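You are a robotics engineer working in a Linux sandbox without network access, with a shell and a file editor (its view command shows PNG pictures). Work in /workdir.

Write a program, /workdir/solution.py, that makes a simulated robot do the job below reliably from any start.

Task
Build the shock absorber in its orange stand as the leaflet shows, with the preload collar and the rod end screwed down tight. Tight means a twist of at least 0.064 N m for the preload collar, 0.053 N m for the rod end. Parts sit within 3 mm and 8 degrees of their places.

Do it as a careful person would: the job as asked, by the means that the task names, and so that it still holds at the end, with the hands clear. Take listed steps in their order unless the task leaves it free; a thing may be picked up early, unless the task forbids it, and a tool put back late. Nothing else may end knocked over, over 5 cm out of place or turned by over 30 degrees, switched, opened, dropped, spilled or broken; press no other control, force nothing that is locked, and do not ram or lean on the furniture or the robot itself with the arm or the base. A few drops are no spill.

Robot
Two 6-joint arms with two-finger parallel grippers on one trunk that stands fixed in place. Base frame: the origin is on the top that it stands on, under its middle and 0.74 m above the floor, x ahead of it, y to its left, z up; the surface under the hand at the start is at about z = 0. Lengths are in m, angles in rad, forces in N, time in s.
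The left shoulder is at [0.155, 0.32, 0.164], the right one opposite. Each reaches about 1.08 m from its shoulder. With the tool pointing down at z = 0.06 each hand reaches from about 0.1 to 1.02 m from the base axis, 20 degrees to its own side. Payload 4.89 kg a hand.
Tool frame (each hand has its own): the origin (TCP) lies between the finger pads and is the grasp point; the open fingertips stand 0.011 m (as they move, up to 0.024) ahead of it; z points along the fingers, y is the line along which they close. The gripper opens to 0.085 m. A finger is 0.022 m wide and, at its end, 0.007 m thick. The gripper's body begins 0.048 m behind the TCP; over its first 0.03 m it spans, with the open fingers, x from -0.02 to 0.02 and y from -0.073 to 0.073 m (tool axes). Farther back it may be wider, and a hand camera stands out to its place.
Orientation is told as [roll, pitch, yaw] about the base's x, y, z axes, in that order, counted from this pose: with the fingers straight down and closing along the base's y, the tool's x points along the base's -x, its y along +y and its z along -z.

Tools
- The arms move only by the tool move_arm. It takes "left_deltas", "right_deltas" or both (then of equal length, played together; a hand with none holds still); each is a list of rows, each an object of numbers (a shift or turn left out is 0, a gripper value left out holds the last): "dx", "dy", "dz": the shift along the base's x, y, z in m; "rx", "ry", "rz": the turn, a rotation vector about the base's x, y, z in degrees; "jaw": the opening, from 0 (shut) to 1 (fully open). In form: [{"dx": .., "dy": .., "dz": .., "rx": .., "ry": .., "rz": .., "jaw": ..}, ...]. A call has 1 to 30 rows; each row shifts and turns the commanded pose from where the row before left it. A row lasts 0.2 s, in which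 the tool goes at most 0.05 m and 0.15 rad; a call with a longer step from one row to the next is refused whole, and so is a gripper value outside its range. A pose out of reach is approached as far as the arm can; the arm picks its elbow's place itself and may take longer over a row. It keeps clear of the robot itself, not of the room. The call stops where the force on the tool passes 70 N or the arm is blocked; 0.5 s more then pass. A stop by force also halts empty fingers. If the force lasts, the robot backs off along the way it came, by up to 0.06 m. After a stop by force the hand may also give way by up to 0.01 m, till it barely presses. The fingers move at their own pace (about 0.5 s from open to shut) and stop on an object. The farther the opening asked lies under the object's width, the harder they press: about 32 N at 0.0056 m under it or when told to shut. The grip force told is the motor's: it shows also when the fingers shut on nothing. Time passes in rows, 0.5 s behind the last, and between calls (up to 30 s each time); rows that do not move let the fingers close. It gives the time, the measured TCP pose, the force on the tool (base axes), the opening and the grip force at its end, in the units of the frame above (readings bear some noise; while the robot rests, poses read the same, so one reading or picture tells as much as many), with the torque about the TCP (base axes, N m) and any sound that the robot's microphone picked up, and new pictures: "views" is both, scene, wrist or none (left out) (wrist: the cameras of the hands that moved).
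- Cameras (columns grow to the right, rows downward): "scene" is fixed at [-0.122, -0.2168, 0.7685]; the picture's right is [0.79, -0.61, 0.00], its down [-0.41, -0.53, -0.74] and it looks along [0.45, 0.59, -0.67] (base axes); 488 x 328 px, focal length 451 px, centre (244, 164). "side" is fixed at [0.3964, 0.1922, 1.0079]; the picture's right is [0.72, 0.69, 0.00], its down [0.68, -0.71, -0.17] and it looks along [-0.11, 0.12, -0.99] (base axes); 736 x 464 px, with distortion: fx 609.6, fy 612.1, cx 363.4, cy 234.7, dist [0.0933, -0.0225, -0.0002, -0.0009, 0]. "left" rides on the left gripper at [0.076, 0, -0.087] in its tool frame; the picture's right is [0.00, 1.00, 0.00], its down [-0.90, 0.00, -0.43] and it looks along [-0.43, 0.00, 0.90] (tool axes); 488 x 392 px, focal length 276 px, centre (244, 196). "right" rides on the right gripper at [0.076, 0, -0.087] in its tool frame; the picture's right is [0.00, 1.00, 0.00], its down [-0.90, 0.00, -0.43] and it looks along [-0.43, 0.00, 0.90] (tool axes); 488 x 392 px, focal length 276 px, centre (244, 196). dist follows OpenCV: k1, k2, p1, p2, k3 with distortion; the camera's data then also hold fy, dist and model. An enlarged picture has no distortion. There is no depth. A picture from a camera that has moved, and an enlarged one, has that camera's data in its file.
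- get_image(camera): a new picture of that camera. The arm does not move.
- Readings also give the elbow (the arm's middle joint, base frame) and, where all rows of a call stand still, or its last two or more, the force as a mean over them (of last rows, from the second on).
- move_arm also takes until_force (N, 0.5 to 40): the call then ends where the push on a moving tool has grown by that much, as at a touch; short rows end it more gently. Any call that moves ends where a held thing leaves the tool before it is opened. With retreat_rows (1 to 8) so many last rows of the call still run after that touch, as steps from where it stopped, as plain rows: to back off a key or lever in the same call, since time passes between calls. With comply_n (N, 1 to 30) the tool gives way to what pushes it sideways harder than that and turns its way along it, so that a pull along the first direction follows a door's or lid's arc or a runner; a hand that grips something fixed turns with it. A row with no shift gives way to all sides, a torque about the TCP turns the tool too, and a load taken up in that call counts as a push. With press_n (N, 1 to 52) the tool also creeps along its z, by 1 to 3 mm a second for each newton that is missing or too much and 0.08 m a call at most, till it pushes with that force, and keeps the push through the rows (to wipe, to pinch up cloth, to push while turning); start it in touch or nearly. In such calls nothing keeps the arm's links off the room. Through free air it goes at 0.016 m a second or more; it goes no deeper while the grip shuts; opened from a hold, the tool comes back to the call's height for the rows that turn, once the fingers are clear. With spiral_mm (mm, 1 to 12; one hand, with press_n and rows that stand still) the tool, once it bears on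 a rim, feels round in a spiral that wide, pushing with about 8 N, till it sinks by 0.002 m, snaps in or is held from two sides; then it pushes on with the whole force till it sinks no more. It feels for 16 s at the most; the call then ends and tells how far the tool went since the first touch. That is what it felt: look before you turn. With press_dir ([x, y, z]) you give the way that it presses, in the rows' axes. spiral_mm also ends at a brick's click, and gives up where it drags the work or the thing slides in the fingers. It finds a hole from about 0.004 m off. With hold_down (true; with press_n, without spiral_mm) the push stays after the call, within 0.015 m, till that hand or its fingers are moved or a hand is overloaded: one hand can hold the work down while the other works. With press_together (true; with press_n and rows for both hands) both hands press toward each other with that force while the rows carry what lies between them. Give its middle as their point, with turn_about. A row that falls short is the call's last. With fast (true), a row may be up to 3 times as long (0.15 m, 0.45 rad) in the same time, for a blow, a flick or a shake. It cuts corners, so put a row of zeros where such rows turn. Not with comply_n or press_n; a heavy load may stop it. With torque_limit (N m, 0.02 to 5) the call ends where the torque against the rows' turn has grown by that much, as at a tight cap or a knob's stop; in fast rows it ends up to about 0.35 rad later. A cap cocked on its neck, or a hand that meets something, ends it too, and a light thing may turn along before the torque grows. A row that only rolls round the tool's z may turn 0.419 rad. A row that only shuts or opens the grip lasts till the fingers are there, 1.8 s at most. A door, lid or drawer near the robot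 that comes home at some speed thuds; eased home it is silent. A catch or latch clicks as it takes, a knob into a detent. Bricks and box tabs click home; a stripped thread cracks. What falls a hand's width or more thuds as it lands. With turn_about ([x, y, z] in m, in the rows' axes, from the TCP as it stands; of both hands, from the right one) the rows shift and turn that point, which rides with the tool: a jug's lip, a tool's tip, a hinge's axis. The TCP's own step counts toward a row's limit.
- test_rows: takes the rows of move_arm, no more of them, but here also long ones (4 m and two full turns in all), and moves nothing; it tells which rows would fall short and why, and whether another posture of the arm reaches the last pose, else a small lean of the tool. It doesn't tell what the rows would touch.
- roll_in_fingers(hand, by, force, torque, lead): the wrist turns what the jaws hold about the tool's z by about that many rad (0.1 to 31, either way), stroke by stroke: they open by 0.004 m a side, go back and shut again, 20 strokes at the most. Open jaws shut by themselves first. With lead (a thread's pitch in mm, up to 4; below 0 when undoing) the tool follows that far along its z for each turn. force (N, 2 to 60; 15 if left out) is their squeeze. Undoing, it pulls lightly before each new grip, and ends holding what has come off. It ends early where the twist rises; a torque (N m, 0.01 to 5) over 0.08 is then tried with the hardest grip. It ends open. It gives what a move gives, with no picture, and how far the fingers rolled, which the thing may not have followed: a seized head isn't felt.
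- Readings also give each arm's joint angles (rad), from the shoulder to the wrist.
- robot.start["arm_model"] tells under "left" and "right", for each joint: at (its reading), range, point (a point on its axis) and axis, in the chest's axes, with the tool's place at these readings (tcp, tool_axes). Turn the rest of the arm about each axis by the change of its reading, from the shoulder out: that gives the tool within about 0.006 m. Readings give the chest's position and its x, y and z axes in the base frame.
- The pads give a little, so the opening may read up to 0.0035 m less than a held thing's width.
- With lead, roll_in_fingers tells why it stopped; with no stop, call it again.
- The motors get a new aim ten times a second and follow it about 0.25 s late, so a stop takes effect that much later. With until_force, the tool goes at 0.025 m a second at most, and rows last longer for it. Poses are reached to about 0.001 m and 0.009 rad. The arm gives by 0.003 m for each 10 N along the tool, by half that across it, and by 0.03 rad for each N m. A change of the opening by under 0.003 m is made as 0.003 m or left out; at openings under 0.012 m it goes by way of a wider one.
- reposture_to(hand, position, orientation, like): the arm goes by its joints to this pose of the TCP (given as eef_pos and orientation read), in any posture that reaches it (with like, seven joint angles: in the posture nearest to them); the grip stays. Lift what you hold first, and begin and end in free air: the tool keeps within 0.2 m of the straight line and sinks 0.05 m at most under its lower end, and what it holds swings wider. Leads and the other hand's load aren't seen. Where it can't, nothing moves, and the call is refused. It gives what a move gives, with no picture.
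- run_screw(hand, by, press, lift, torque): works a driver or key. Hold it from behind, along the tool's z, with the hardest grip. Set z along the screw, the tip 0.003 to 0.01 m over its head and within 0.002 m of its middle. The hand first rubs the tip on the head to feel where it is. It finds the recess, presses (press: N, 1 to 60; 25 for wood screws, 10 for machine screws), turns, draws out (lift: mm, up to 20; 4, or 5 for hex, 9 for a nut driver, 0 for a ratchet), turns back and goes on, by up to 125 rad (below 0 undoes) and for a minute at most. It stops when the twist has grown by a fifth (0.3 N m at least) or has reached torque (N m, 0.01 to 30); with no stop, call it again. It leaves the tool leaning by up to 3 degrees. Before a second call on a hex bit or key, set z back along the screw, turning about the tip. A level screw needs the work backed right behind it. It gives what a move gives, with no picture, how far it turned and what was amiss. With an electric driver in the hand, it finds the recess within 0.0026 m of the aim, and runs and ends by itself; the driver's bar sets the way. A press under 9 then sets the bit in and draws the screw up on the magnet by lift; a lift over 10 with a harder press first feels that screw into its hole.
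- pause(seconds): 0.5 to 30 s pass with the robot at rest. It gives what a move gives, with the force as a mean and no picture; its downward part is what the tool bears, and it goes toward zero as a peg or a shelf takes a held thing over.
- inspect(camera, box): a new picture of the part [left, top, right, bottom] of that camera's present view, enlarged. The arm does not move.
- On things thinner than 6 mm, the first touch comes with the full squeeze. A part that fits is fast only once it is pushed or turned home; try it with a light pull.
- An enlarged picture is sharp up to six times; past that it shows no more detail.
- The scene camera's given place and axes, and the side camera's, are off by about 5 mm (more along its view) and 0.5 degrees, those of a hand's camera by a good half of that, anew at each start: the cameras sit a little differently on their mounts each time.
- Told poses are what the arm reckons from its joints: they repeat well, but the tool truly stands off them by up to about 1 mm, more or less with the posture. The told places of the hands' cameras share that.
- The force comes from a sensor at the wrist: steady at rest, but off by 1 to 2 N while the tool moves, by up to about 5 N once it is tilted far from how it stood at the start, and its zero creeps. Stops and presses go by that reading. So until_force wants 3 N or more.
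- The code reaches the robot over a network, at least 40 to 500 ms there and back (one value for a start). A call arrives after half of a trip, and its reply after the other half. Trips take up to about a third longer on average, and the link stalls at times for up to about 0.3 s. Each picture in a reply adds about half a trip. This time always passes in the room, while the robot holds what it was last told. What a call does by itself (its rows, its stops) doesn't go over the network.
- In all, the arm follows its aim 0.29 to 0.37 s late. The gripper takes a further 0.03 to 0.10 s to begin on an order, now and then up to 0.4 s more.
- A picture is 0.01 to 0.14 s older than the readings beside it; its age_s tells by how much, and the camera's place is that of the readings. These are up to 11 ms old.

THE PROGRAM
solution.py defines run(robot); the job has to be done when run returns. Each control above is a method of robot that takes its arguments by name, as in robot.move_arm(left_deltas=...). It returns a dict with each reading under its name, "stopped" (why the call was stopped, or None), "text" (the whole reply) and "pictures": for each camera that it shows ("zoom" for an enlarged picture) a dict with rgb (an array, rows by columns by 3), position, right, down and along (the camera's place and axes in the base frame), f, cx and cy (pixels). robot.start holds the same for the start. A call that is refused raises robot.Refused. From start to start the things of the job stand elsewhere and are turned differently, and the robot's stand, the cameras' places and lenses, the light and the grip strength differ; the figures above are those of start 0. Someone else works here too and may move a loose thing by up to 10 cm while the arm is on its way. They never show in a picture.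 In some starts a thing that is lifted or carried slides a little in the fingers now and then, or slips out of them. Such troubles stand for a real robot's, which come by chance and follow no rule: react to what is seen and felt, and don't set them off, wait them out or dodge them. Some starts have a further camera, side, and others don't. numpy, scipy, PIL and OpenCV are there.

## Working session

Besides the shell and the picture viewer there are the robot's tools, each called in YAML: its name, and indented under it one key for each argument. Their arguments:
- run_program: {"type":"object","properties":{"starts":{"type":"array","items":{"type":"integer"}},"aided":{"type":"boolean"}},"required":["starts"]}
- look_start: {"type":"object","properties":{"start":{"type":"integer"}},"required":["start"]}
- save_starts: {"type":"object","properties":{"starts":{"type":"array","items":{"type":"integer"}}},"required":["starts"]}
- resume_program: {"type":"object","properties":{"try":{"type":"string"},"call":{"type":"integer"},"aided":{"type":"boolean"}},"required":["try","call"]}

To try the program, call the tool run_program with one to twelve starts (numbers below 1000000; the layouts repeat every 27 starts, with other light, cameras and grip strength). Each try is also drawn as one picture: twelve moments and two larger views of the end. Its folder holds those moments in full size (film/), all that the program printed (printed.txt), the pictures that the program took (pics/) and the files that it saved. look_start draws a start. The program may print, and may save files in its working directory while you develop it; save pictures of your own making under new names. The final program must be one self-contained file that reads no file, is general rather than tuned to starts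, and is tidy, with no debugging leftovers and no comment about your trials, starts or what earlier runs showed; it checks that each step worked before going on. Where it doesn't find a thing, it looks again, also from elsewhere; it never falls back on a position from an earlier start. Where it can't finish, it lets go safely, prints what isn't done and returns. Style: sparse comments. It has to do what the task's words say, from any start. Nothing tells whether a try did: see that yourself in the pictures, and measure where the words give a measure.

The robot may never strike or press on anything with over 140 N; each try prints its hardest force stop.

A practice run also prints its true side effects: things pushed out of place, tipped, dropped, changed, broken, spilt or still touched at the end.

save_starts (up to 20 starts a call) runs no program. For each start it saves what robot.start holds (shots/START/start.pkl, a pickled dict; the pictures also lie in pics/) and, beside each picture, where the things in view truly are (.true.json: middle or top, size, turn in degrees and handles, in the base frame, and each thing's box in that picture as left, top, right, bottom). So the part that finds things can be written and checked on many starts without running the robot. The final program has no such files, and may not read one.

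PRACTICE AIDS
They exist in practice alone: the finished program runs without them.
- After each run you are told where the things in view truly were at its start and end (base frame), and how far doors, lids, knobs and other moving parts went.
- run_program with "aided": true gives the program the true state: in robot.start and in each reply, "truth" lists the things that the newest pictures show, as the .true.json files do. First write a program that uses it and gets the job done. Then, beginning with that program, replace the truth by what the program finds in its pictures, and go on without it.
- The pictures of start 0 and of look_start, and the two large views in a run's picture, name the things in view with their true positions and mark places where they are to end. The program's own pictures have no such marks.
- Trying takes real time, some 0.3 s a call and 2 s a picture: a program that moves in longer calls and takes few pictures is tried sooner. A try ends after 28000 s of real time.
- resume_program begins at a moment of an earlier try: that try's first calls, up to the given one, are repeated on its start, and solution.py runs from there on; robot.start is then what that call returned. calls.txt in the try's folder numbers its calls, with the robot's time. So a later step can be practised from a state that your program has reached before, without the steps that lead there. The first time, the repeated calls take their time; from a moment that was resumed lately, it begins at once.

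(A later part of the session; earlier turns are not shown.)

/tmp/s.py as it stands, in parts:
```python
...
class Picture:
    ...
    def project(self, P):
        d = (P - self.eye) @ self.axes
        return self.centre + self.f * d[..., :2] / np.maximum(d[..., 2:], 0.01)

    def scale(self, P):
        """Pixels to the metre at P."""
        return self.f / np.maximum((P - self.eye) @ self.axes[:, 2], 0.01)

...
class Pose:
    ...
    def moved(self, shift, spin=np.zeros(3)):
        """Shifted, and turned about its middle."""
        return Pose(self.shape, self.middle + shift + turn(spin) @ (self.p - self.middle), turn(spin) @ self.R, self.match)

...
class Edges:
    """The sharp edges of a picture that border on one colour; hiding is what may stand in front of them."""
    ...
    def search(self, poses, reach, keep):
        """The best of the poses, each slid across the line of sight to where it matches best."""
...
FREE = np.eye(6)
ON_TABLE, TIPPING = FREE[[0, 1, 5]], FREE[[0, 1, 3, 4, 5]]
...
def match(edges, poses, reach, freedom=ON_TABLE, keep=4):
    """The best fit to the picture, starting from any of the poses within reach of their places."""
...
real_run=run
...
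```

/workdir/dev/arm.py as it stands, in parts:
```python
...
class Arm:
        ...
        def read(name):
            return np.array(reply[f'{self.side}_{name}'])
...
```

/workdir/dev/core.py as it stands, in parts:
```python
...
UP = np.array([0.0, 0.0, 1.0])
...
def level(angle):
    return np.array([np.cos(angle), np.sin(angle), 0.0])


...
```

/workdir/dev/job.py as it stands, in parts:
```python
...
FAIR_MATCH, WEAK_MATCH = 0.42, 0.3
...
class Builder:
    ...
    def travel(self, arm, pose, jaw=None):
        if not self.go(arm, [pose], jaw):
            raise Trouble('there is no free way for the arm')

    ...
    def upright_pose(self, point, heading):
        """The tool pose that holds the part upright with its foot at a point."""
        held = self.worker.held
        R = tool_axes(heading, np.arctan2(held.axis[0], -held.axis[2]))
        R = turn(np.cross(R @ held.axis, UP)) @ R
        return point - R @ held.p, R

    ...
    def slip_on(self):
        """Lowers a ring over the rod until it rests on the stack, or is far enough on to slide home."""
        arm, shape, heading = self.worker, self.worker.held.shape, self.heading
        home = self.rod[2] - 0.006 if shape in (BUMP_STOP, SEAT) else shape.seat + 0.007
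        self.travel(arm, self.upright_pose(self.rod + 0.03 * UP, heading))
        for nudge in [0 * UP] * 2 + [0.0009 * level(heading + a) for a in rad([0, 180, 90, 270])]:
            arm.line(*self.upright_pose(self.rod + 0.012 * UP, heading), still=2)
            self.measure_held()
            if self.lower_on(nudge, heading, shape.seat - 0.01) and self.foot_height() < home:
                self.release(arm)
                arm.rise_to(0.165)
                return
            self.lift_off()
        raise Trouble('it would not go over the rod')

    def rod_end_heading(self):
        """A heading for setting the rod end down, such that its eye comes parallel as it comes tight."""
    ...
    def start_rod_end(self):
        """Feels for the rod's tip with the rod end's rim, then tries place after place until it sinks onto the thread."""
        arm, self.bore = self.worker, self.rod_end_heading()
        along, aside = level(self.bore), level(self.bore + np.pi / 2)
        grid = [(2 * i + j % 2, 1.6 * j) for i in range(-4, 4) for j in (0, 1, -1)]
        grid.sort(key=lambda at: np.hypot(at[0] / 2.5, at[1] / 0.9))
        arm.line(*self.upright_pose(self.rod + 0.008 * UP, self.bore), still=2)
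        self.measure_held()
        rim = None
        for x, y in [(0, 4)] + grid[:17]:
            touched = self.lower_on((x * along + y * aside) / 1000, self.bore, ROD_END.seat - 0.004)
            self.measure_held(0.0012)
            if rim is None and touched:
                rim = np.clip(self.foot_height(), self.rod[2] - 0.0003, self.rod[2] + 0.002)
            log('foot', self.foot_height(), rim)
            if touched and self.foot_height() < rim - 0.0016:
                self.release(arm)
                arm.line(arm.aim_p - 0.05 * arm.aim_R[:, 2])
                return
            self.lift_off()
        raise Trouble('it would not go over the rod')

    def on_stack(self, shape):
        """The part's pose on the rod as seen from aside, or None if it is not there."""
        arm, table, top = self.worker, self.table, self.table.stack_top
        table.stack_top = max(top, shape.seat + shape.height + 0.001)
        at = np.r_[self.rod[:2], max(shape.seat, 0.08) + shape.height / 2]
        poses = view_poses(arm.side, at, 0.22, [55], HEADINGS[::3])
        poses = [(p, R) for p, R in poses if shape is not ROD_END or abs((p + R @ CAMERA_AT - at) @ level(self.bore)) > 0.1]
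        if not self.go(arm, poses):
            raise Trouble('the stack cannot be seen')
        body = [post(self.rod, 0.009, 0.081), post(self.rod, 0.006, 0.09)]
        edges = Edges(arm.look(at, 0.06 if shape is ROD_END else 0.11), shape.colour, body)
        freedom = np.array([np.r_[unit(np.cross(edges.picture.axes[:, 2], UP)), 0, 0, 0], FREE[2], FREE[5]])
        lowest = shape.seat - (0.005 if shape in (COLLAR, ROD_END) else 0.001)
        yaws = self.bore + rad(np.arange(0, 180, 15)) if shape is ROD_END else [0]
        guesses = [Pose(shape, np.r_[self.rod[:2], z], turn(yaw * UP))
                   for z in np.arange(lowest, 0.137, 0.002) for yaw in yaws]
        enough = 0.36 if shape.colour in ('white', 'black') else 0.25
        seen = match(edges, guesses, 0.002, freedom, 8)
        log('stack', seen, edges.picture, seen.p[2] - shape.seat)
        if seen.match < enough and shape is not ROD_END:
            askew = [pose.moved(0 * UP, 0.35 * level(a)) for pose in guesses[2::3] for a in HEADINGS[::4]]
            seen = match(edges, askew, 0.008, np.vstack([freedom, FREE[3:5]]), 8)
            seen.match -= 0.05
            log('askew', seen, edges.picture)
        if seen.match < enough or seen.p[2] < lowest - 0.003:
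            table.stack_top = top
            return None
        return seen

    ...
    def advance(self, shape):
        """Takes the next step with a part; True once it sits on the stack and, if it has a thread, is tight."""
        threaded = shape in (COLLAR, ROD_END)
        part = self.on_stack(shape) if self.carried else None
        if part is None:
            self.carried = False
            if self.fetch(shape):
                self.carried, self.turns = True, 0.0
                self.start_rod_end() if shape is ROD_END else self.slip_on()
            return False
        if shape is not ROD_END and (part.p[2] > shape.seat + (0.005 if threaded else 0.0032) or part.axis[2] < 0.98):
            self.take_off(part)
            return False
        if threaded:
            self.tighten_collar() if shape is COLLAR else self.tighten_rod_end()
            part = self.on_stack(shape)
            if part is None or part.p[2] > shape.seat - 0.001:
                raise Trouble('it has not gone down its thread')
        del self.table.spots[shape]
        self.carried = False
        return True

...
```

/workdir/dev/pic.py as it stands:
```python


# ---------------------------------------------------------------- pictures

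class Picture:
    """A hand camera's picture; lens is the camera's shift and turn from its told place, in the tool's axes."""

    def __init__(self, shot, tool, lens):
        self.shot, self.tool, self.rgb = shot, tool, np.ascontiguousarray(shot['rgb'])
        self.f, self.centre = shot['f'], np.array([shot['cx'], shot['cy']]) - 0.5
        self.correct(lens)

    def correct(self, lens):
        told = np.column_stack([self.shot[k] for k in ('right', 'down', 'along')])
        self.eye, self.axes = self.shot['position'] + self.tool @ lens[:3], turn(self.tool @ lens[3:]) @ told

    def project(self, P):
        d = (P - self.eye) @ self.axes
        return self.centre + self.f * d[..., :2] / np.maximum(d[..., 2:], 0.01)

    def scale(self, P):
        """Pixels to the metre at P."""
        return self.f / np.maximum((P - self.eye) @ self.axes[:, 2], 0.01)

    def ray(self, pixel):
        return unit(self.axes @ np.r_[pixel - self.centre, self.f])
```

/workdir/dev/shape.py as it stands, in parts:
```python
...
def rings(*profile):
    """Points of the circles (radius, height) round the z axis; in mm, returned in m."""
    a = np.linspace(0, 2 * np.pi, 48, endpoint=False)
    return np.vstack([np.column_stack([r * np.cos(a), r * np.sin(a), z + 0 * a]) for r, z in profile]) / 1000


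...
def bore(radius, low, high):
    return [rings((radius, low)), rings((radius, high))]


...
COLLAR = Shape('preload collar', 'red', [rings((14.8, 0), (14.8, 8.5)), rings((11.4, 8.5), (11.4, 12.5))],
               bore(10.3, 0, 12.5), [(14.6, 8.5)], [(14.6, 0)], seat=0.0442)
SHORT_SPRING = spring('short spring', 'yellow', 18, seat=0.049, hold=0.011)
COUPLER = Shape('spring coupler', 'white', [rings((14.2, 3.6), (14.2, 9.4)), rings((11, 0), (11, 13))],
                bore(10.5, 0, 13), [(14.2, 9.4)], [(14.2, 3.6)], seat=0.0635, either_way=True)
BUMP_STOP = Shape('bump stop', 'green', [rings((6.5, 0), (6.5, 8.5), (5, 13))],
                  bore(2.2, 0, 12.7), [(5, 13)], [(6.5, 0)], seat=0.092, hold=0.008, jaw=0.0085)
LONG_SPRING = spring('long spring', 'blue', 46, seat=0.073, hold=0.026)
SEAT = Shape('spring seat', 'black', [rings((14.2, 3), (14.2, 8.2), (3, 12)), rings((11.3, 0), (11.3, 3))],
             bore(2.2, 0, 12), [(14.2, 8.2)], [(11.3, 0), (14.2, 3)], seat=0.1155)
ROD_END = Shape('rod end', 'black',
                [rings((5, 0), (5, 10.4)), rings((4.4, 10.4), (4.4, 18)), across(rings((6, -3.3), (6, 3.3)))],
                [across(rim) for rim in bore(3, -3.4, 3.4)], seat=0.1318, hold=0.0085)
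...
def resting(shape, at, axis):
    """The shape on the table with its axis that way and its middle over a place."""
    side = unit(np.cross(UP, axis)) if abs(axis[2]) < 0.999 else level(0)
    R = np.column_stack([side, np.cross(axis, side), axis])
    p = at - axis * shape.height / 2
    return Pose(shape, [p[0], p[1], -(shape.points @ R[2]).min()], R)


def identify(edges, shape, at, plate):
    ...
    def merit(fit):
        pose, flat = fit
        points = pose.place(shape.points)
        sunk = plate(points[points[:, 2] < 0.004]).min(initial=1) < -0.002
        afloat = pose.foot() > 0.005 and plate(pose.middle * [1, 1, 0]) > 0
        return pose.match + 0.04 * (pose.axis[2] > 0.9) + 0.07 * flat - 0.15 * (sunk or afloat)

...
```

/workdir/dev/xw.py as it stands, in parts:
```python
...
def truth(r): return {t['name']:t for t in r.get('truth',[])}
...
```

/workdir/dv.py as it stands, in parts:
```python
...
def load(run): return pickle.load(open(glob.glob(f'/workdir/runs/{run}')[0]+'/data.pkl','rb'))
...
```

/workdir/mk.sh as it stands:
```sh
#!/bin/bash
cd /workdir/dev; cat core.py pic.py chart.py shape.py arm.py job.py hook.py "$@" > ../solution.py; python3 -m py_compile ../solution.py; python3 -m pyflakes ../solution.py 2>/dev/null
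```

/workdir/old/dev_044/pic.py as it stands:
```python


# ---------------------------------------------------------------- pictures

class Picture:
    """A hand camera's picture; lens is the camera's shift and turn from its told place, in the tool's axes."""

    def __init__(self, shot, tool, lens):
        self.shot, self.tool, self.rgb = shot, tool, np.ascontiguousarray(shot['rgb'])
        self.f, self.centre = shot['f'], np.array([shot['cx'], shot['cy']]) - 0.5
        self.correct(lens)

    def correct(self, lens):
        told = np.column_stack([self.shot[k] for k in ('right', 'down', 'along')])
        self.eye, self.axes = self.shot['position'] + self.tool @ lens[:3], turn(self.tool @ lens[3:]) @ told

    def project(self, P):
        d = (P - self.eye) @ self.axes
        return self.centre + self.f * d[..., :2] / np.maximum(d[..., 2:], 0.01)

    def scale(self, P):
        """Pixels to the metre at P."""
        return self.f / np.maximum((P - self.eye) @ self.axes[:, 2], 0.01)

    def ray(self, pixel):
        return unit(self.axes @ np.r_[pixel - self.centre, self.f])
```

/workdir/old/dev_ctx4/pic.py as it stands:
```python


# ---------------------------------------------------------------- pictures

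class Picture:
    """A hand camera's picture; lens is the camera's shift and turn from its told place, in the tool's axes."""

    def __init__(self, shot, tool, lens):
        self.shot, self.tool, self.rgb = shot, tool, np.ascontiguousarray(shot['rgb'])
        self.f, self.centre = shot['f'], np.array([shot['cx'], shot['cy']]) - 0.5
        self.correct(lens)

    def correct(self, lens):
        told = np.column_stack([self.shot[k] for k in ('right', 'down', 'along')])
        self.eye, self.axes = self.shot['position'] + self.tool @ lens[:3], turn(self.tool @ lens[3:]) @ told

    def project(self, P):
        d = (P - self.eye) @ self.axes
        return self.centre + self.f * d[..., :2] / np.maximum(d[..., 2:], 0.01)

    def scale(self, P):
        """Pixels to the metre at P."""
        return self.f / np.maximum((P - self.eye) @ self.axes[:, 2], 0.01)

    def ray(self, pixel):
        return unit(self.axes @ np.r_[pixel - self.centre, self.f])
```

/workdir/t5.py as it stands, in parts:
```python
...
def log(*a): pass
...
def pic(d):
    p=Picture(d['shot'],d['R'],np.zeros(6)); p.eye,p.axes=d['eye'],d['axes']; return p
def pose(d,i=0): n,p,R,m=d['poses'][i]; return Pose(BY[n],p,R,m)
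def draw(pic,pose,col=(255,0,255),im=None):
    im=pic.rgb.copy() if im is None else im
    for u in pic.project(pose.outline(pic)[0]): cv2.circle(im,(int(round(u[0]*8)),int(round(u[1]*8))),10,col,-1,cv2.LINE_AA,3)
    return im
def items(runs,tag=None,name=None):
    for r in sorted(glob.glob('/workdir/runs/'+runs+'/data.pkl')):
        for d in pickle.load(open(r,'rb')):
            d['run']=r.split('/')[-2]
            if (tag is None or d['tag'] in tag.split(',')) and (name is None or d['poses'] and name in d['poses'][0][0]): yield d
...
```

```bash
cd /workdir; python3 - <<'E'
import pickle,cv2,numpy as np,glob
D=pickle.load(open('runs/047_start40/data.pkl','rb'))
for d in D[-2:]:
  for n,t in d['truth'].items():
    if abs(t['centre'][1]-.22)<.01: print(d['n'],n,{k:v for k,v in t.items() if k not in('name','box')})
S=[d for d in D if d['tag']=='stack']
ims=[d['shot']['rgb'][...,::-1] for d in S[-5:]]
E=pickle.load(open('runs/046_start26/data.pkl','rb')); ims.append([d for d in E if d['tag']=='stack'][-1]['shot']['rgb'][...,::-1])
cv2.imwrite('m.png',np.vstack([np.hstack(ims[:3]),np.hstack(ims[3:])]))
E
grep -E "stack|DROPPED|collar [0-9]|lowered" runs/047_start40/log.txt | cut -c1-170 | head -60
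```

```text
641 short spring {'centre': [0.25, 0.22, 0.058], 'size': [0.027, 0.027, 0.018], 'yaw': 148.0, 'tilt': 180, 'foot_top_z': [0.049, 0.067], 'n': 641}
641 spring coupler {'centre': [0.25, 0.22, 0.07], 'size': [0.028, 0.028, 0.013], 'yaw': -58.0, 'tilt': 180, 'foot_top_z': [0.064, 0.077], 'n': 641}
641 bump stop {'centre': [0.25, 0.22, 0.099], 'size': [0.013, 0.013, 0.013], 'yaw': -134.0, 'tilt': 0, 'foot_top_z': [0.092, 0.105], 'n': 641}
641 long spring {'centre': [0.25, 0.22, 0.096], 'size': [0.027, 0.027, 0.046], 'yaw': 158.0, 'tilt': 0, 'foot_top_z': [0.073, 0.119], 'n': 641}
641 spring seat {'centre': [0.25, 0.22, 0.123], 'size': [0.028, 0.028, 0.012], 'yaw': 164.0, 'tilt': 180, 'foot_top_z': [0.117, 0.129], 'n': 641}
641 preload collar {'centre': [0.25, 0.22, 0.047], 'size': [0.03, 0.03, 0.012], 'yaw': -25.0, 'tilt': 0, 'foot_top_z': [0.04, 0.053], 'n': 641}
641 rod end {'centre': [0.25, 0.22, 0.145], 'size': [0.012, 0.01, 0.027], 'yaw': 58.0, 'tilt': 0, 'foot_top_z': [0.132, 0.159], 'n': 641}
641 shock body {'centre': [0.25, 0.22, 0.075], 'size': [0.024, 0.024, 0.121], 'yaw': -88.0, 'tilt': 0, 'foot_top_z': [0.014, 0.135], 'n': 641}
694 short spring {'centre': [0.25, 0.22, 0.058], 'size': [0.027, 0.027, 0.018], 'yaw': 143.0, 'tilt': 180, 'foot_top_z': [0.049, 0.067], 'n': 694}
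694 spring coupler {'centre': [0.25, 0.22, 0.07], 'size': [0.028, 0.028, 0.013], 'yaw': -64.0, 'tilt': 180, 'foot_top_z': [0.063, 0.076], 'n': 694}
694 bump stop {'centre': [0.25, 0.22, 0.099], 'size': [0.013, 0.013, 0.013], 'yaw': -135.0, 'tilt': 0, 'foot_top_z': [0.092, 0.105], 'n': 694}
694 long spring {'centre': [0.25, 0.22, 0.096], 'size': [0.027, 0.027, 0.046], 'yaw': 151.0, 'tilt': 0, 'foot_top_z': [0.073, 0.119], 'n': 694}
694 spring seat {'centre': [0.25, 0.22, 0.122], 'size': [0.028, 0.028, 0.012], 'yaw': 157.0, 'tilt': 180, 'foot_top_z': [0.116, 0.128], 'n': 694}
694 preload collar {'centre': [0.25, 0.22, 0.046], 'size': [0.03, 0.03, 0.012], 'yaw': -29.0, 'tilt': 0, 'foot_top_z': [0.04, 0.052], 'n': 694}
694 rod end {'centre': [0.25, 0.22, 0.142], 'size': [0.012, 0.01, 0.027], 'yaw': -44.0, 'tilt': 0, 'foot_top_z': [0.128, 0.155], 'n': 694}
694 shock body {'centre': [0.25, 0.22, 0.075], 'size': [0.024, 0.024, 0.121], 'yaw': -92.0, 'tilt': 0, 'foot_top_z': [0.014, 0.135], 'n': 694}
 61    94 DROPPED preload collar [0.2832 0.2122 0.1916]
 66   100 stack <preload collar [250.5 219.8  45.2] ax [0. 0. 1.] m 0.19 err [-162.5 -117.2   39.2] tilt 180>  -0.005212362790968698
136   239 lowered True [0. 0. 0.] 0.04477077434870464 0.0442
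141   248 stack <preload collar [250.6 219.9  49.9] ax [0. 0. 1.] m 0.60 err [ 0.6 -0.1 -1.1] tilt 0>  -0.000533923634786243
148   264 collar 0.16 True 57.0 21.8
152   272 collar 0.29 True 47.0 21.4
156   281 collar 0.43 True 51.0 21.7
160   290 collar 0.55 True 45.0 21.8
164   298 collar 0.72 True 58.0 21.4
168   306 collar 0.85 True 47.0 20.9
172   316 collar 1.05 True 72.0 21.7
176   325 collar 1.22 True 64.0 21.4
180   334 collar 1.38 True 56.0 21.5
184   342 collar 1.49 True 41.0 21.2
188   350 collar 1.62 True 46.0 21.3
192   359 collar 1.81 True 68.0 21.6
196   367 collar 1.91 True 35.0 21.3
200   375 collar 2.07 True 59.0 21.3
204   384 collar 2.19 True 44.0 21.1
208   392 collar 2.32 True 44.0 21.4
212   401 collar 2.44 True 44.0 20.7
216   415 collar 2.94 False 180.0 21.4
220   427 collar 3.06 True 45.0 21.7
224   437 collar 3.23 True 59.0 21.1
228   449 collar 3.73 False 180.0 21.9
232   461 collar 3.88 True 56.0 21.7
236   469 collar 3.98 True 35.0 21.5
240   475 collar 4.02 True 14.0 21.4
244   481 collar 4.04 True 7.0 21.9
250   493 stack <preload collar [250.9 219.6  46.2] ax [0. 0. 1.] m 0.59 err [ 0.9 -0.4 -0.8] tilt 0>  -0.004204344695045777
269   523 DROPPED short spring [0.2443 0.1745 0.1903]
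274   529 stack <short spring [250.6 220.6  55.1] ax [0. 0. 1.] m 0.03 err [ -8.4 122.6  46.1] tilt 180>  -0.002908219987471504
304   580 lowered True [0. 0. 0.] 0.04685683905426351 0.049
309   589 stack <short spring [250.4 219.5  56.9] ax [0. 0. 1.] m 0.65 err [ 0.4 -0.5 -1.1] tilt 180>  -0.0010785871001077058
328   618 DROPPED spring coupler [0.2548 0.2199 0.1903]
333   626 stack <spring coupler [250.3 219.1  67.5] ax [0. 0. 1.] m 0.21 err [-104.7   91.1   60.5] tilt 180>  -0.0025247555527209697
359   670 lowered True [0. 0. 0.] 0.06483806326289768 0.0635
364   678 stack <spring coupler [250.5 219.7  69.5] ax [0. 0. 1.] m 0.52 err [ 0.5 -0.3 -0.5] tilt 180>  -0.0004957036855452734
385   713 lowered True [0. 0. 0.] 0.09316075851796309 0.092
390   721 stack <bump stop [250.4 219.6  98.5] ax [0. 0. 1.] m 0.58 err [ 0.4 -0.4 -0.5] tilt 0>  -2.0004332225223576e-05
409   751 DROPPED long spring [0.1762 0.1407 0.1459]
413   758 stack <long spring [250.3 219.2 120.6] ax [0. 0. 1.] m 0.02 err [102.3 121.2  97.6] tilt 0>  0.024550295633050417
459   824 lowered True [0. 0. 0.] 0.07496398930381001 0.073
464   832 stack <long spring [250.5 219.8  95.7] ax [0. 0. 1.] m 0.53 err [ 0.5 -0.2 -0.3] tilt 0>  -0.0002611084424229415
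483   860 DROPPED spring seat [0.268  0.2028 0.2441]
487   865 stack <spring seat [249.8 217.9 117. ] ax [0. 0. 1.] m 0.19 err [ 74.8  -9.1 111. ] tilt 180>  -0.004489388474411951
509   902 lowered True [0. 0. 0.] 0.11794725568820977 0.1155
514   911 stack <spring seat [250.4 219.5 122.6] ax [0. 0. 1.] m 0.59 err [ 0.4 -0.5 -0.4] tilt 178>  0.001073276698487613
557   978 DROPPED rod end [0.2563 0.277  0.2361]
561   982 stack <rod end [251.1 222.4 137.8] ax [0. 0. 1.] m 0.19 err [ -79.9 -132.6  132.8] tilt 95>  -0.0076769636364289184
630  1082 lowered True [0.0021 0.0034 0.    ] 0.135055222601915 0.1318
635  1088 lowered True [0. 0. 0.] 0.13319476845286565 0.1318
641  1094 stack <rod end [250.6 219.9 144.7] ax [0. 0. 1.] m 0.76 err [ 0.6 -0.1 -0.3] tilt 0>  -0.0007621263111036447
694  1252 stack <rod end [250.6 219.9 141.1] ax [0. 0. 1.] m 0.72 err [ 0.6 -0.1 -0.9] tilt 0>  -0.004376704961108813
```

View /workdir/m.png

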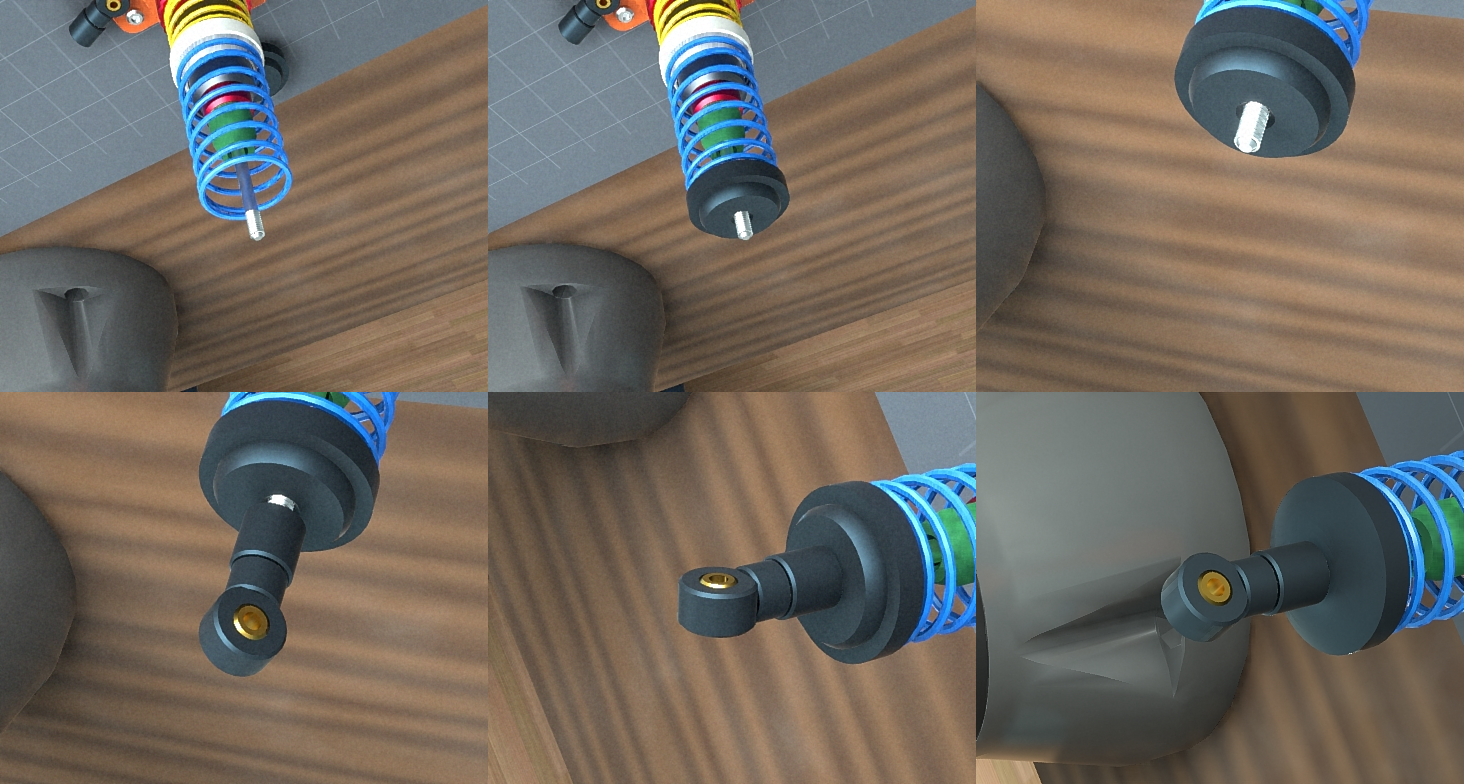

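```bash
cd /workdir; cat > ids.py <<'E'
import sys,glob,re
for r in sorted(glob.glob('runs/'+sys.argv[1]+'*/log.txt')):
    L=open(r).read().splitlines()
    for a,b in zip(L,L[1:]):
        m=re.search(r'peer <(.*?) \[.*ax (\[.*?\]) m (\S+) err \[(.*?)\] tilt (\d+)( OLD)?> (\w+)',b)
        if m and re.search(sys.argv[2],m.group(1)):
            e=[float(x) for x in m.group(4).split()]
            if max(map(abs,e[:2]))<15 and (len(sys.argv)<4 or int(m.group(5))>5): print(r.split('/')[1],b.split()[0],m.group(1),'true tilt',m.group(5),'ax',m.group(2),'err',e,m.group(7),re.search(r'\[.*?\]',a).group(0))
E
python3 ids.py 047 'collar|seat|bump'; cat t5.py | head -40
```

```text
047_start28 46 preload collar true tilt 0 ax [0. 0. 1.] err [0.0, 0.6, 0.2] True [0.43 0.66 0.5 ]
047_start28 69 preload collar true tilt 0 ax [-0.34  0.94  0.  ] err [4.2, -14.5, 8.8] True [0.15 0.07 0.05]
047_start28 73 preload collar true tilt 0 ax [0. 0. 1.] err [-0.4, 1.2, 0.3] True [0.37 0.65 0.5 ]
047_start28 261 bump stop true tilt 0 ax [0. 0. 1.] err [-0.9, 1.0, -0.5] True [0.44 0.82 0.44]
047_start28 382 spring seat true tilt 0 ax [0. 0. 1.] err [-0.6, 0.8, -0.0] True [0.35 0.79 0.6 ]
047_start28 440 spring seat true tilt 0 ax [0. 0. 1.] err [0.4, 1.5, -0.0] True [0.36 0.72 0.55]
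047_start29 48 preload collar true tilt 0 ax [0. 0. 1.] err [-0.0, -0.1, 0.3] True [0.4  0.63 0.5 ]
047_start29 75 preload collar true tilt 0 ax [0. 0. 1.] err [1.0, -0.1, 0.3] True [0.38 0.58 0.48]
047_start29 260 bump stop true tilt 0 ax [0. 0. 1.] err [-0.7, -0.3, -0.5] True [0.44 0.77 0.48]
047_start29 340 spring seat true tilt 0 ax [0. 0. 1.] err [-0.8, -0.7, 0.0] True [0.38 0.85 0.62]
047_start29 368 spring seat true tilt 0 ax [0. 0. 1.] err [-0.1, -0.3, 0.0] True [0.36 0.84 0.62]
047_start31 48 preload collar true tilt 0 ax [0. 0. 1.] err [-0.7, 0.3, 0.3] True [0.44 0.7  0.49]
047_start31 71 preload collar true tilt 0 ax [0. 0. 1.] err [0.1, -2.6, 0.3] True [0.37 0.34 0.31]
047_start31 75 preload collar true tilt 0 ax [0. 0. 1.] err [-0.6, -0.1, 0.3] True [0.42 0.57 0.39]
047_start31 343 bump stop true tilt 0 ax [0. 0. 1.] err [-0.5, 0.7, -0.5] True [0.43 0.76 0.45]
047_start31 371 bump stop true tilt 0 ax [0. 0. 1.] err [-0.3, 1.0, -0.5] True [0.42 0.84 0.48]
047_start31 390 bump stop true tilt 0 ax [0. 0. 1.] err [-0.7, -0.6, -0.5] True [0.46 0.83 0.46]
047_start31 466 spring seat true tilt 0 ax [0. 0. 1.] err [-0.1, 0.4, 0.0] True [0.41 0.87 0.65]
047_start35 43 preload collar true tilt 0 ax [0. 0. 1.] err [-0.1, -0.1, 0.3] True [0.45 0.74 0.5 ]
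047_start35 66 preload collar true tilt 0 ax [0. 0. 1.] err [-0.1, 0.2, 0.3] True [0.45 0.76 0.49]
047_start35 303 bump stop true tilt 0 ax [0. 0. 1.] err [0.2, -0.1, -0.5] True [0.44 0.84 0.45]
047_start35 380 spring seat true tilt 0 ax [0. 0. 1.] err [-0.4, -0.0, 0.0] True [0.4  0.88 0.68]
047_start36 48 preload collar true tilt 0 ax [0. 0. 1.] err [-1.1, 0.8, 0.3] True [0.43 0.69 0.49]
047_start36 258 bump stop true tilt 0 ax [0. 0. 1.] err [-0.2, 1.7, -0.5] True [0.45 0.79 0.4 ]
047_start36 278 bump stop true tilt 0 ax [0. 0. 1.] err [0.5, 1.1, -0.5] True [0.47 0.79 0.42]
047_start36 303 bump stop true tilt 0 ax [0. 0. 1.] err [0.7, 0.9, -0.5] True [0.42 0.76 0.43]
047_start36 322 bump stop true tilt 0 ax [0. 0. 1.] err [0.4, 0.9, -0.5] True [0.44 0.79 0.42]
047_start36 466 spring seat true tilt 0 ax [0. 0. 1.] err [-1.3, 0.8, 0.0] True [0.4  0.77 0.6 ]
047_start40 47 preload collar true tilt 0 ax [0. 0. 1.] err [1.1, 0.3, 0.3] True [0.39 0.66 0.51]
047_start40 75 preload collar true tilt 180 ax [ 0.  0. -1.] err [1.7, -0.7, 0.3] True [0.4  0.51 0.62]
047_start40 94 preload collar true tilt 90 ax [-0.18  0.98  0.  ] err [0.8, 0.5, -0.2] True [0.62 0.41 0.41]
047_start40 118 preload collar true tilt 0 ax [0. 0. 1.] err [1.7, 0.7, 0.3] True [0.43 0.68 0.5 ]
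047_start40 369 bump stop true tilt 0 ax [0. 0. 1.] err [1.2, -1.0, -0.5] True [0.39 0.79 0.46]
047_start40 469 spring seat true tilt 0 ax [0. 0. 1.] err [0.8, -0.4, 0.0] True [0.4  0.88 0.67]
047_start40 492 spring seat true tilt 180 ax [0. 0. 1.] err [0.6, -0.2, 0.0] True [0.36 0.78 0.71]
from dv import *
import glob
def log(*a): pass
exec(''.join(open('dev/'+f).read() for f in('core.py','pic.py','chart.py','shape.py','arm.py','job.py')))
BY={s.name:s for s in PARTS+[STAND,CAP,ROD_TIP]}
np.set_printoptions(precision=4, suppress=True, linewidth=200)
def pic(d):
    p=Picture(d['shot'],d['R'],np.zeros(6)); p.eye,p.axes=d['eye'],d['axes']; return p
def pose(d,i=0): n,p,R,m=d['poses'][i]; return Pose(BY[n],p,R,m)
def draw(pic,pose,col=(255,0,255),im=None):
    im=pic.rgb.copy() if im is None else im
    for u in pic.project(pose.outline(pic)[0]): cv2.circle(im,(int(round(u[0]*8)),int(round(u[1]*8))),10,col,-1,cv2.LINE_AA,3)
    return im
def items(runs,tag=None,name=None):
    for r in sorted(glob.glob('/workdir/runs/'+runs+'/data.pkl')):
        for d in pickle.load(open(r,'rb')):
            d['run']=r.split('/')[-2]
            if (tag is None or d['tag'] in tag.split(',')) and (name is None or d['poses'] and name in d['poses'][0][0]): yield d
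if __name__=='__main__':
    a=sys.argv; D=list(items(a[1],a[2],a[3] if len(a)>3 and a[3] else None))
    if len(a)>4: D=eval('D['+a[4]+']')
    cols=4 if len(D)<=12 else 6
    sheet([draw(pic(d),pose(d)) if d['poses'] else d['shot']['rgb'].copy() for d in D],cols,3.2/cols,labels=['%s %d %s %.2f'%(d['run'][9:],d['n'],d['tag'],d['poses'][0][3] if d['poses'] else 0) for d in D])
```

```bash
cd /workdir; cat > t10.py <<'E'
from t5 import *
D=[d for d in items('047_start40','peer,hover,held,stack','seat') if d['poses'][0][3]>.4]
ims=[]
for d in D:
    P=pic(d); q=pose(d); e=Edges(P,'black')
    f=match(e,[q.moved(0*UP,np.pi*level(0))],.003,FREE[:3] if d['tag'] in('held','stack') else ON_TABLE)
    c=P.project(q.middle).astype(int); h=int(.02*P.scale(q.middle))
    crop=lambda im:cv2.resize(np.pad(im,((200,200),(200,200),(0,0)))[c[1]-h+200:c[1]+h+200,c[0]-h+200:c[0]+h+200],(240,240))
    ims.append(np.vstack([crop(P.rgb),crop(draw(P,f))])); print(d['n'],d['tag'],round(q.match,2),round(f.match,2))
cv2.imwrite('m.png',np.hstack(ims)[...,::-1])
E
python3 t10.py
```

```text
469 peer 0.88 0.68
472 hover 0.69 0.57
492 peer 0.78 0.71
495 hover 0.77 0.73
506 held 0.78 0.75
514 stack 0.59 0.54
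```

View /workdir/m.png

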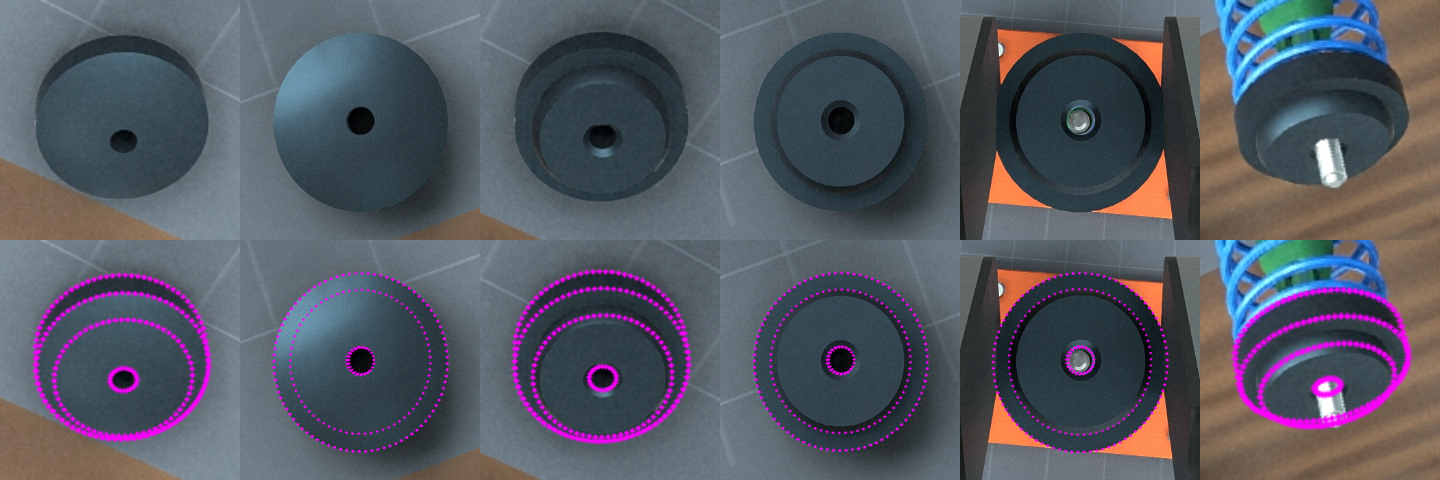

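```bash
cd /workdir; python3 - <<'E'
def sub(f,a,b):
    s=open(f).read(); assert s.count(a)==1,(f,a,s.count(a))
    open(f,'w').write(s.replace(a,b))
sub('dev/shape.py','''[rings((14.2, 3), (14.2, 8.2), (3, 12)), rings((11.3, 0), (11.3, 3))],
             bore(2.2, 0, 12), [(14.2, 8.2)], [(11.3, 0), (14.2, 3)], seat=0.1155)''','''[rings((14.2, 3), (14.2, 8.2), (3, 12)), rings((10.1, 0), (11.2, 1.5), (11.2, 3))],
             bore(2.2, 1, 12), [(14.2, 8.2)], [(10.2, 0), (14.2, 3)], seat=0.1155)''')
E
python3 t10.py; cat > t11.py <<'E'
from t5 import *
for name in ('seat','collar','bump'):
  out={}
  for d in items('04[5-9]*','peer,hover',name):
    q=pose(d); t=d['truth'].get(q.shape.name)
    if q.match<.4 or not t or np.linalg.norm((q.middle-t['centre'])[:2])>.004 or abs(t['tilt']-90)<60: continue
    P=pic(d); e=Edges(P,q.shape.colour)
    m=[match(e,[resting(q.shape,q.middle,a)],.004).match for a in(UP,-UP)]
    out.setdefault((d['tag'],t['tilt']>90),[]).append(round(m[0]-m[1],2))
  for k,v in sorted(out.items()): print(name,k,sorted(map(float,v)))
E
python3 t11.py
```

```text
469 peer 0.88 0.65
472 hover 0.69 0.59
492 peer 0.78 0.79
495 hover 0.77 0.82
506 held 0.78 0.77
514 stack 0.59 0.56
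seat ('hover', False) [0.08, 0.09, 0.1, 0.11, 0.12, 0.12, 0.12, 0.14, 0.15, 0.15, 0.15, 0.16, 0.17, 0.17, 0.18, 0.18, 0.18, 0.18, 0.18, 0.18, 0.19, 0.2, 0.22]
seat ('hover', True) [-0.06]
seat ('peer', False) [0.13, 0.18, 0.18, 0.18, 0.19, 0.2, 0.2, 0.22, 0.22, 0.22, 0.23, 0.23, 0.23, 0.24, 0.25, 0.25, 0.25, 0.25, 0.26, 0.26, 0.26, 0.27, 0.27]
seat ('peer', True) [-0.01]
collar ('hover', False) [0.04, 0.07, 0.07, 0.07, 0.07, 0.07, 0.08, 0.08, 0.08, 0.08, 0.08, 0.08, 0.08, 0.09, 0.09, 0.09, 0.1, 0.1, 0.1, 0.11, 0.11, 0.11, 0.11, 0.12, 0.12, 0.13]
collar ('hover', True) [-0.04]
collar ('peer', False) [0.08, 0.1, 0.1, 0.12, 0.12, 0.13, 0.13, 0.14, 0.15, 0.15, 0.15, 0.15, 0.16, 0.16, 0.17, 0.17, 0.18, 0.18, 0.19, 0.19, 0.21, 0.22, 0.22, 0.22, 0.23, 0.25]
collar ('peer', True) [-0.11]
bump ('hover', False) [-0.03, -0.03, -0.03, -0.03, -0.02, -0.0, 0.0, 0.01, 0.02, 0.02, 0.02, 0.03, 0.03, 0.03, 0.03, 0.04, 0.05, 0.05, 0.06, 0.09, 0.11, 0.11, 0.2, 0.23, 0.27, 0.28]
bump ('peer', False) [0.27, 0.3, 0.31, 0.32, 0.33, 0.33, 0.33, 0.33, 0.33, 0.34, 0.35, 0.35, 0.35, 0.36, 0.36, 0.37, 0.37, 0.37, 0.37, 0.37, 0.37, 0.38, 0.39, 0.39, 0.39, 0.39]
```

```bash
cd /workdir; grep -A200 "DROPPED rod" runs/047_start36/log.txt | grep -v "ORACLE\|identify" | cut -c1-200 | head -50; grep -A400 "DROPPED rod" runs/047_start36/log.txt | grep ORACLE | cut -c18-150 | sed -n '1,6p;30,34p'
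```

```text
526  1037 DROPPED rod end [0.2372 0.2122 0.1776]
526  1037 TROUBLE it slipped out of the fingers
531  1044 stack <rod end [250.4 222.8 144. ] ax [0. 0. 1.] m 0.12 err [156.4 -78.2 139. ] tilt 95>  -0.0014931595878708015
536  1049 peer <rod end [130.7 172.5   4.8] ax [-0.98 -0.16 -0.08] m 0.04 err [  36.7 -128.5   -0.2] tilt 95> True 
540  1053 peer <rod end [ 92.7 301.4   4.8] ax [-0.08 -0.99 -0.08] m 0.58 err [-1.3  0.4 -0.2] tilt 95> True 
543  1060 grasp right True [-94.4334 -25.    ] (0, 0) -25.0
544  1060 hover <rod end [ 93.9 302.1   4.8] ax [-0.09 -0.99 -0.08] m 0.73 err [-0.1  1.1 -0.2] tilt 95> 
549  1070 grip 0.0099 25.0 [-0.0005 -0.0002  0.0006]
552  1074 set down [0.1467 0.2581 0.    ] [-80. -25.] [ 0.1658 -0.9827 -0.083 ] 0.0
560  1085 peer <rod end [146.1 258.    4.8] ax [ 0.17 -0.98 -0.08] m 0.55 err [ 0.1  1.  -0.2] tilt 95> True 
562  1094 grasp right True [99.9962 53.    ] (0, 0) None
563  1094 hover <rod end [146.3 257.5   4.8] ax [ 0.16 -0.98 -0.08] m 0.71 err [ 0.3  0.5 -0.2] tilt 95> 
568  1103 grip 0.0119 25.3 [-0.0005  0.0002  0.0002]
571  1111 SOUND ['heard: thud']
571  1111 STOP stopped in row 26 (right hand): the held thing left the tool; the commanded pose is now the measured one
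571  1111 TROUBLE it slipped out of the fingers
576  1119 stack <rod end [249.1 217.2 143.7] ax [0. 0. 1.] m 0.12 err [ 131.1 -112.8  138.7] tilt 95>  -0.001704296229742358
581  1124 peer <rod end [161.9 241.8   4.8] ax [ 0.93  0.37 -0.08] m 0.10 err [ 43.9 -88.2  -0.2] tilt 95> True 
585  1129 peer <rod end [117.  330.1   4.8] ax [-0.89  0.45 -0.08] m 0.62 err [-1.   0.1 -0.2] tilt 95> True 
649  1170 grasp left True [110.  47.] (0, 0) 47.0
650  1170 hover <rod end [119.4 328.9   4.8] ax [-0.89  0.45 -0.08] m 0.65 err [ 1.4 -1.1 -0.2] tilt 95> 
652  1173 TROUBLE the left arm was stopped: out of reach
660  1188 peer <rod end [117.8 330.7   4.8] ax [-0.9   0.43 -0.08] m 0.67 err [-0.2  0.7 -0.2] tilt 95> True 
675  1212 grasp left True [-70. -44.] (0.006, 0) -44.0
676  1212 hover <rod end [116.6 330.8   4.8] ax [-0.9   0.42 -0.08] m 0.69 err [-1.4  0.8 -0.2] tilt 95> 
678  1215 TROUBLE the left arm was stopped: out of reach
686  1232 peer <rod end [117.6 330.6   4.8] ax [-0.9   0.43 -0.08] m 0.66 err [-0.4  0.6 -0.2] tilt 95> True 
695  1251 grasp left True [110.  56.] (-0.006, 0) 56.0
696  1251 hover <rod end [119.6 328.9   4.8] ax [-0.89  0.44 -0.08] m 0.65 err [ 1.6 -1.1 -0.2] tilt 95> 
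701  1260 grip 0.0 17.7 [ 0.0002 -0.0005  0.0003]
701  1260 TROUBLE the fingers did not close on it
709  1276 peer <rod end [104.2 340.6   4.8] ax [-0.91 -0.41 -0.08] m 0.61 err [-0.8  1.6 -0.2] tilt 95> True 
730  1276 TROUBLE the fingers cannot get round it
736  1301 peer <rod end [104.1 340.3   4.8] ax [-0.91 -0.41 -0.08] m 0.67 err [-0.9  1.3 -0.2] tilt 95> True 
758  1301 TROUBLE the fingers cannot get round it
764  1327 peer <rod end [104.3 340.4   4.8] ax [-0.91 -0.41 -0.08] m 0.67 err [-0.7  1.4 -0.2] tilt 95> True 
786  1327 TROUBLE the fingers cannot get round it
792  1352 peer <rod end [104.3 340.4   4.8] ax [-0.91 -0.41 -0.08] m 0.67 err [-0.7  1.4 -0.2] tilt 95> True 
right hand would fall short: row 19, 20, 21 (row 19: the arm would meet the other arm; short by 0.011 m and 0.0 rad; another posture 
right hand would fall short: row 9, 10, 11, 12, 13 (row 9: the arm would meet the robot's body; short by 0.014 m and 0.0 rad; no clea
right hand would fall short: row 9, 10, 11, 12, 13 (row 9: the arm would meet the robot's body; short by 0.015 m and 0.0 rad; no clea
right hand would fall short: row 9, 10, 11, 12, 13 (row 9: the arm would meet the robot's body; short by 0.014 m and 0.0 rad; no clea
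right hand would fall short: row 9, 10, 11, 12, 13 (row 9: the arm would meet the robot's body; short by 0.011 m and 0.0 rad; another
right hand would fall short: row 9, 10, 11, 12, 13 (row 9: the arm would meet the robot's body; short by 0.015 m and 0.0 rad; no clea
right hand would fall short: row 19, 20, 21, 22, 23, 24, 25, 26 (row 19: the arm would meet the robot's body; short by 0.007 m and 0.
right hand would fall short: row 19, 20, 21, 22, 23, 24, 25 (row 19: the arm would meet the robot's body; short by 0.013 m and 0.0 ra
right hand would fall short: row 15, 16, 18, 19, 20, 21, 22, 23, 24, 25, 26 (row 15: the arm would meet the other arm; short by 0.018
right hand would fall short: row 8, 10, 11, 12, 13, 14, 16 (row 8: the arm would meet the robot's body; short by 0.009 m and 0.0 rad;
right hand would fall short: row 11, 14, 15, 16, 17, 18, 19, 20, 21 (row 11: the arm would meet the robot's body; short by 0.018 m an
```

```bash
cd /workdir; python3 - <<'E'
def sub(f,a,b):
    s=open(f).read(); assert s.count(a)==1,(f,a,s.count(a))
    open(f,'w').write(s.replace(a,b))
J='dev/job.py'
sub('dev/shape.py','''        return pose.match + 0.04 * (pose.axis[2] > 0.9) + 0.07 * flat - 0.15 * (sunk or afloat)''',
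'''        faint_edges = 0.04 * (pose.axis[2] > 0.9) + 0.08 * (pose.axis[2] < -0.9)
        return pose.match + faint_edges + 0.07 * flat - 0.15 * (sunk or afloat)''')
sub(J,'''        self.travel(arm, self.upright_pose(self.rod + 0.03 * UP, heading))
''','''        self.travel(arm, self.upright_pose(self.rod + 0.03 * UP, heading))
        self.carried = True
''')
sub(J,'''        arm, self.bore = self.worker, self.rod_end_heading()
''','''        arm, self.bore, self.carried = self.worker, self.rod_end_heading(), True
''')
sub(J,'''                self.carried, self.turns = True, 0.0
''','''                self.turns = 0.0
''')
sub(J,'''        if seen.match < enough and shape is not ROD_END:
''','''        if seen.match < enough and shape in (COLLAR, SHORT_SPRING, COUPLER, LONG_SPRING):
''')
sub(J,'''seen.p[2] < lowest - 0.003:''','''seen.p[2] < lowest - 0.0025:''')
E
cat > dev/e25.py <<'E'
def experiment(robot):
    global identify
    real=identify; fool={s.name:True for s in (COLLAR,BUMP_STOP,SEAT)}
    def fooled(edges,shape,at,plate):
        part,flat=real(edges,shape,at,plate)
        if fool.get(shape.name) and part.match>FAIR_MATCH:
            f=resting(shape,part.middle,-part.axis); f.match=part.match
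            if f.axis[2]>.9 or shape.name in getattr(REC,'truth') and REC.truth[shape.name]['tilt']>150: fool[shape.name]=False
            else: return f,flat
        return part,flat
    identify=fooled
    real_run(robot)
E
./mk.sh e25.py
```

```text
(no output)
```

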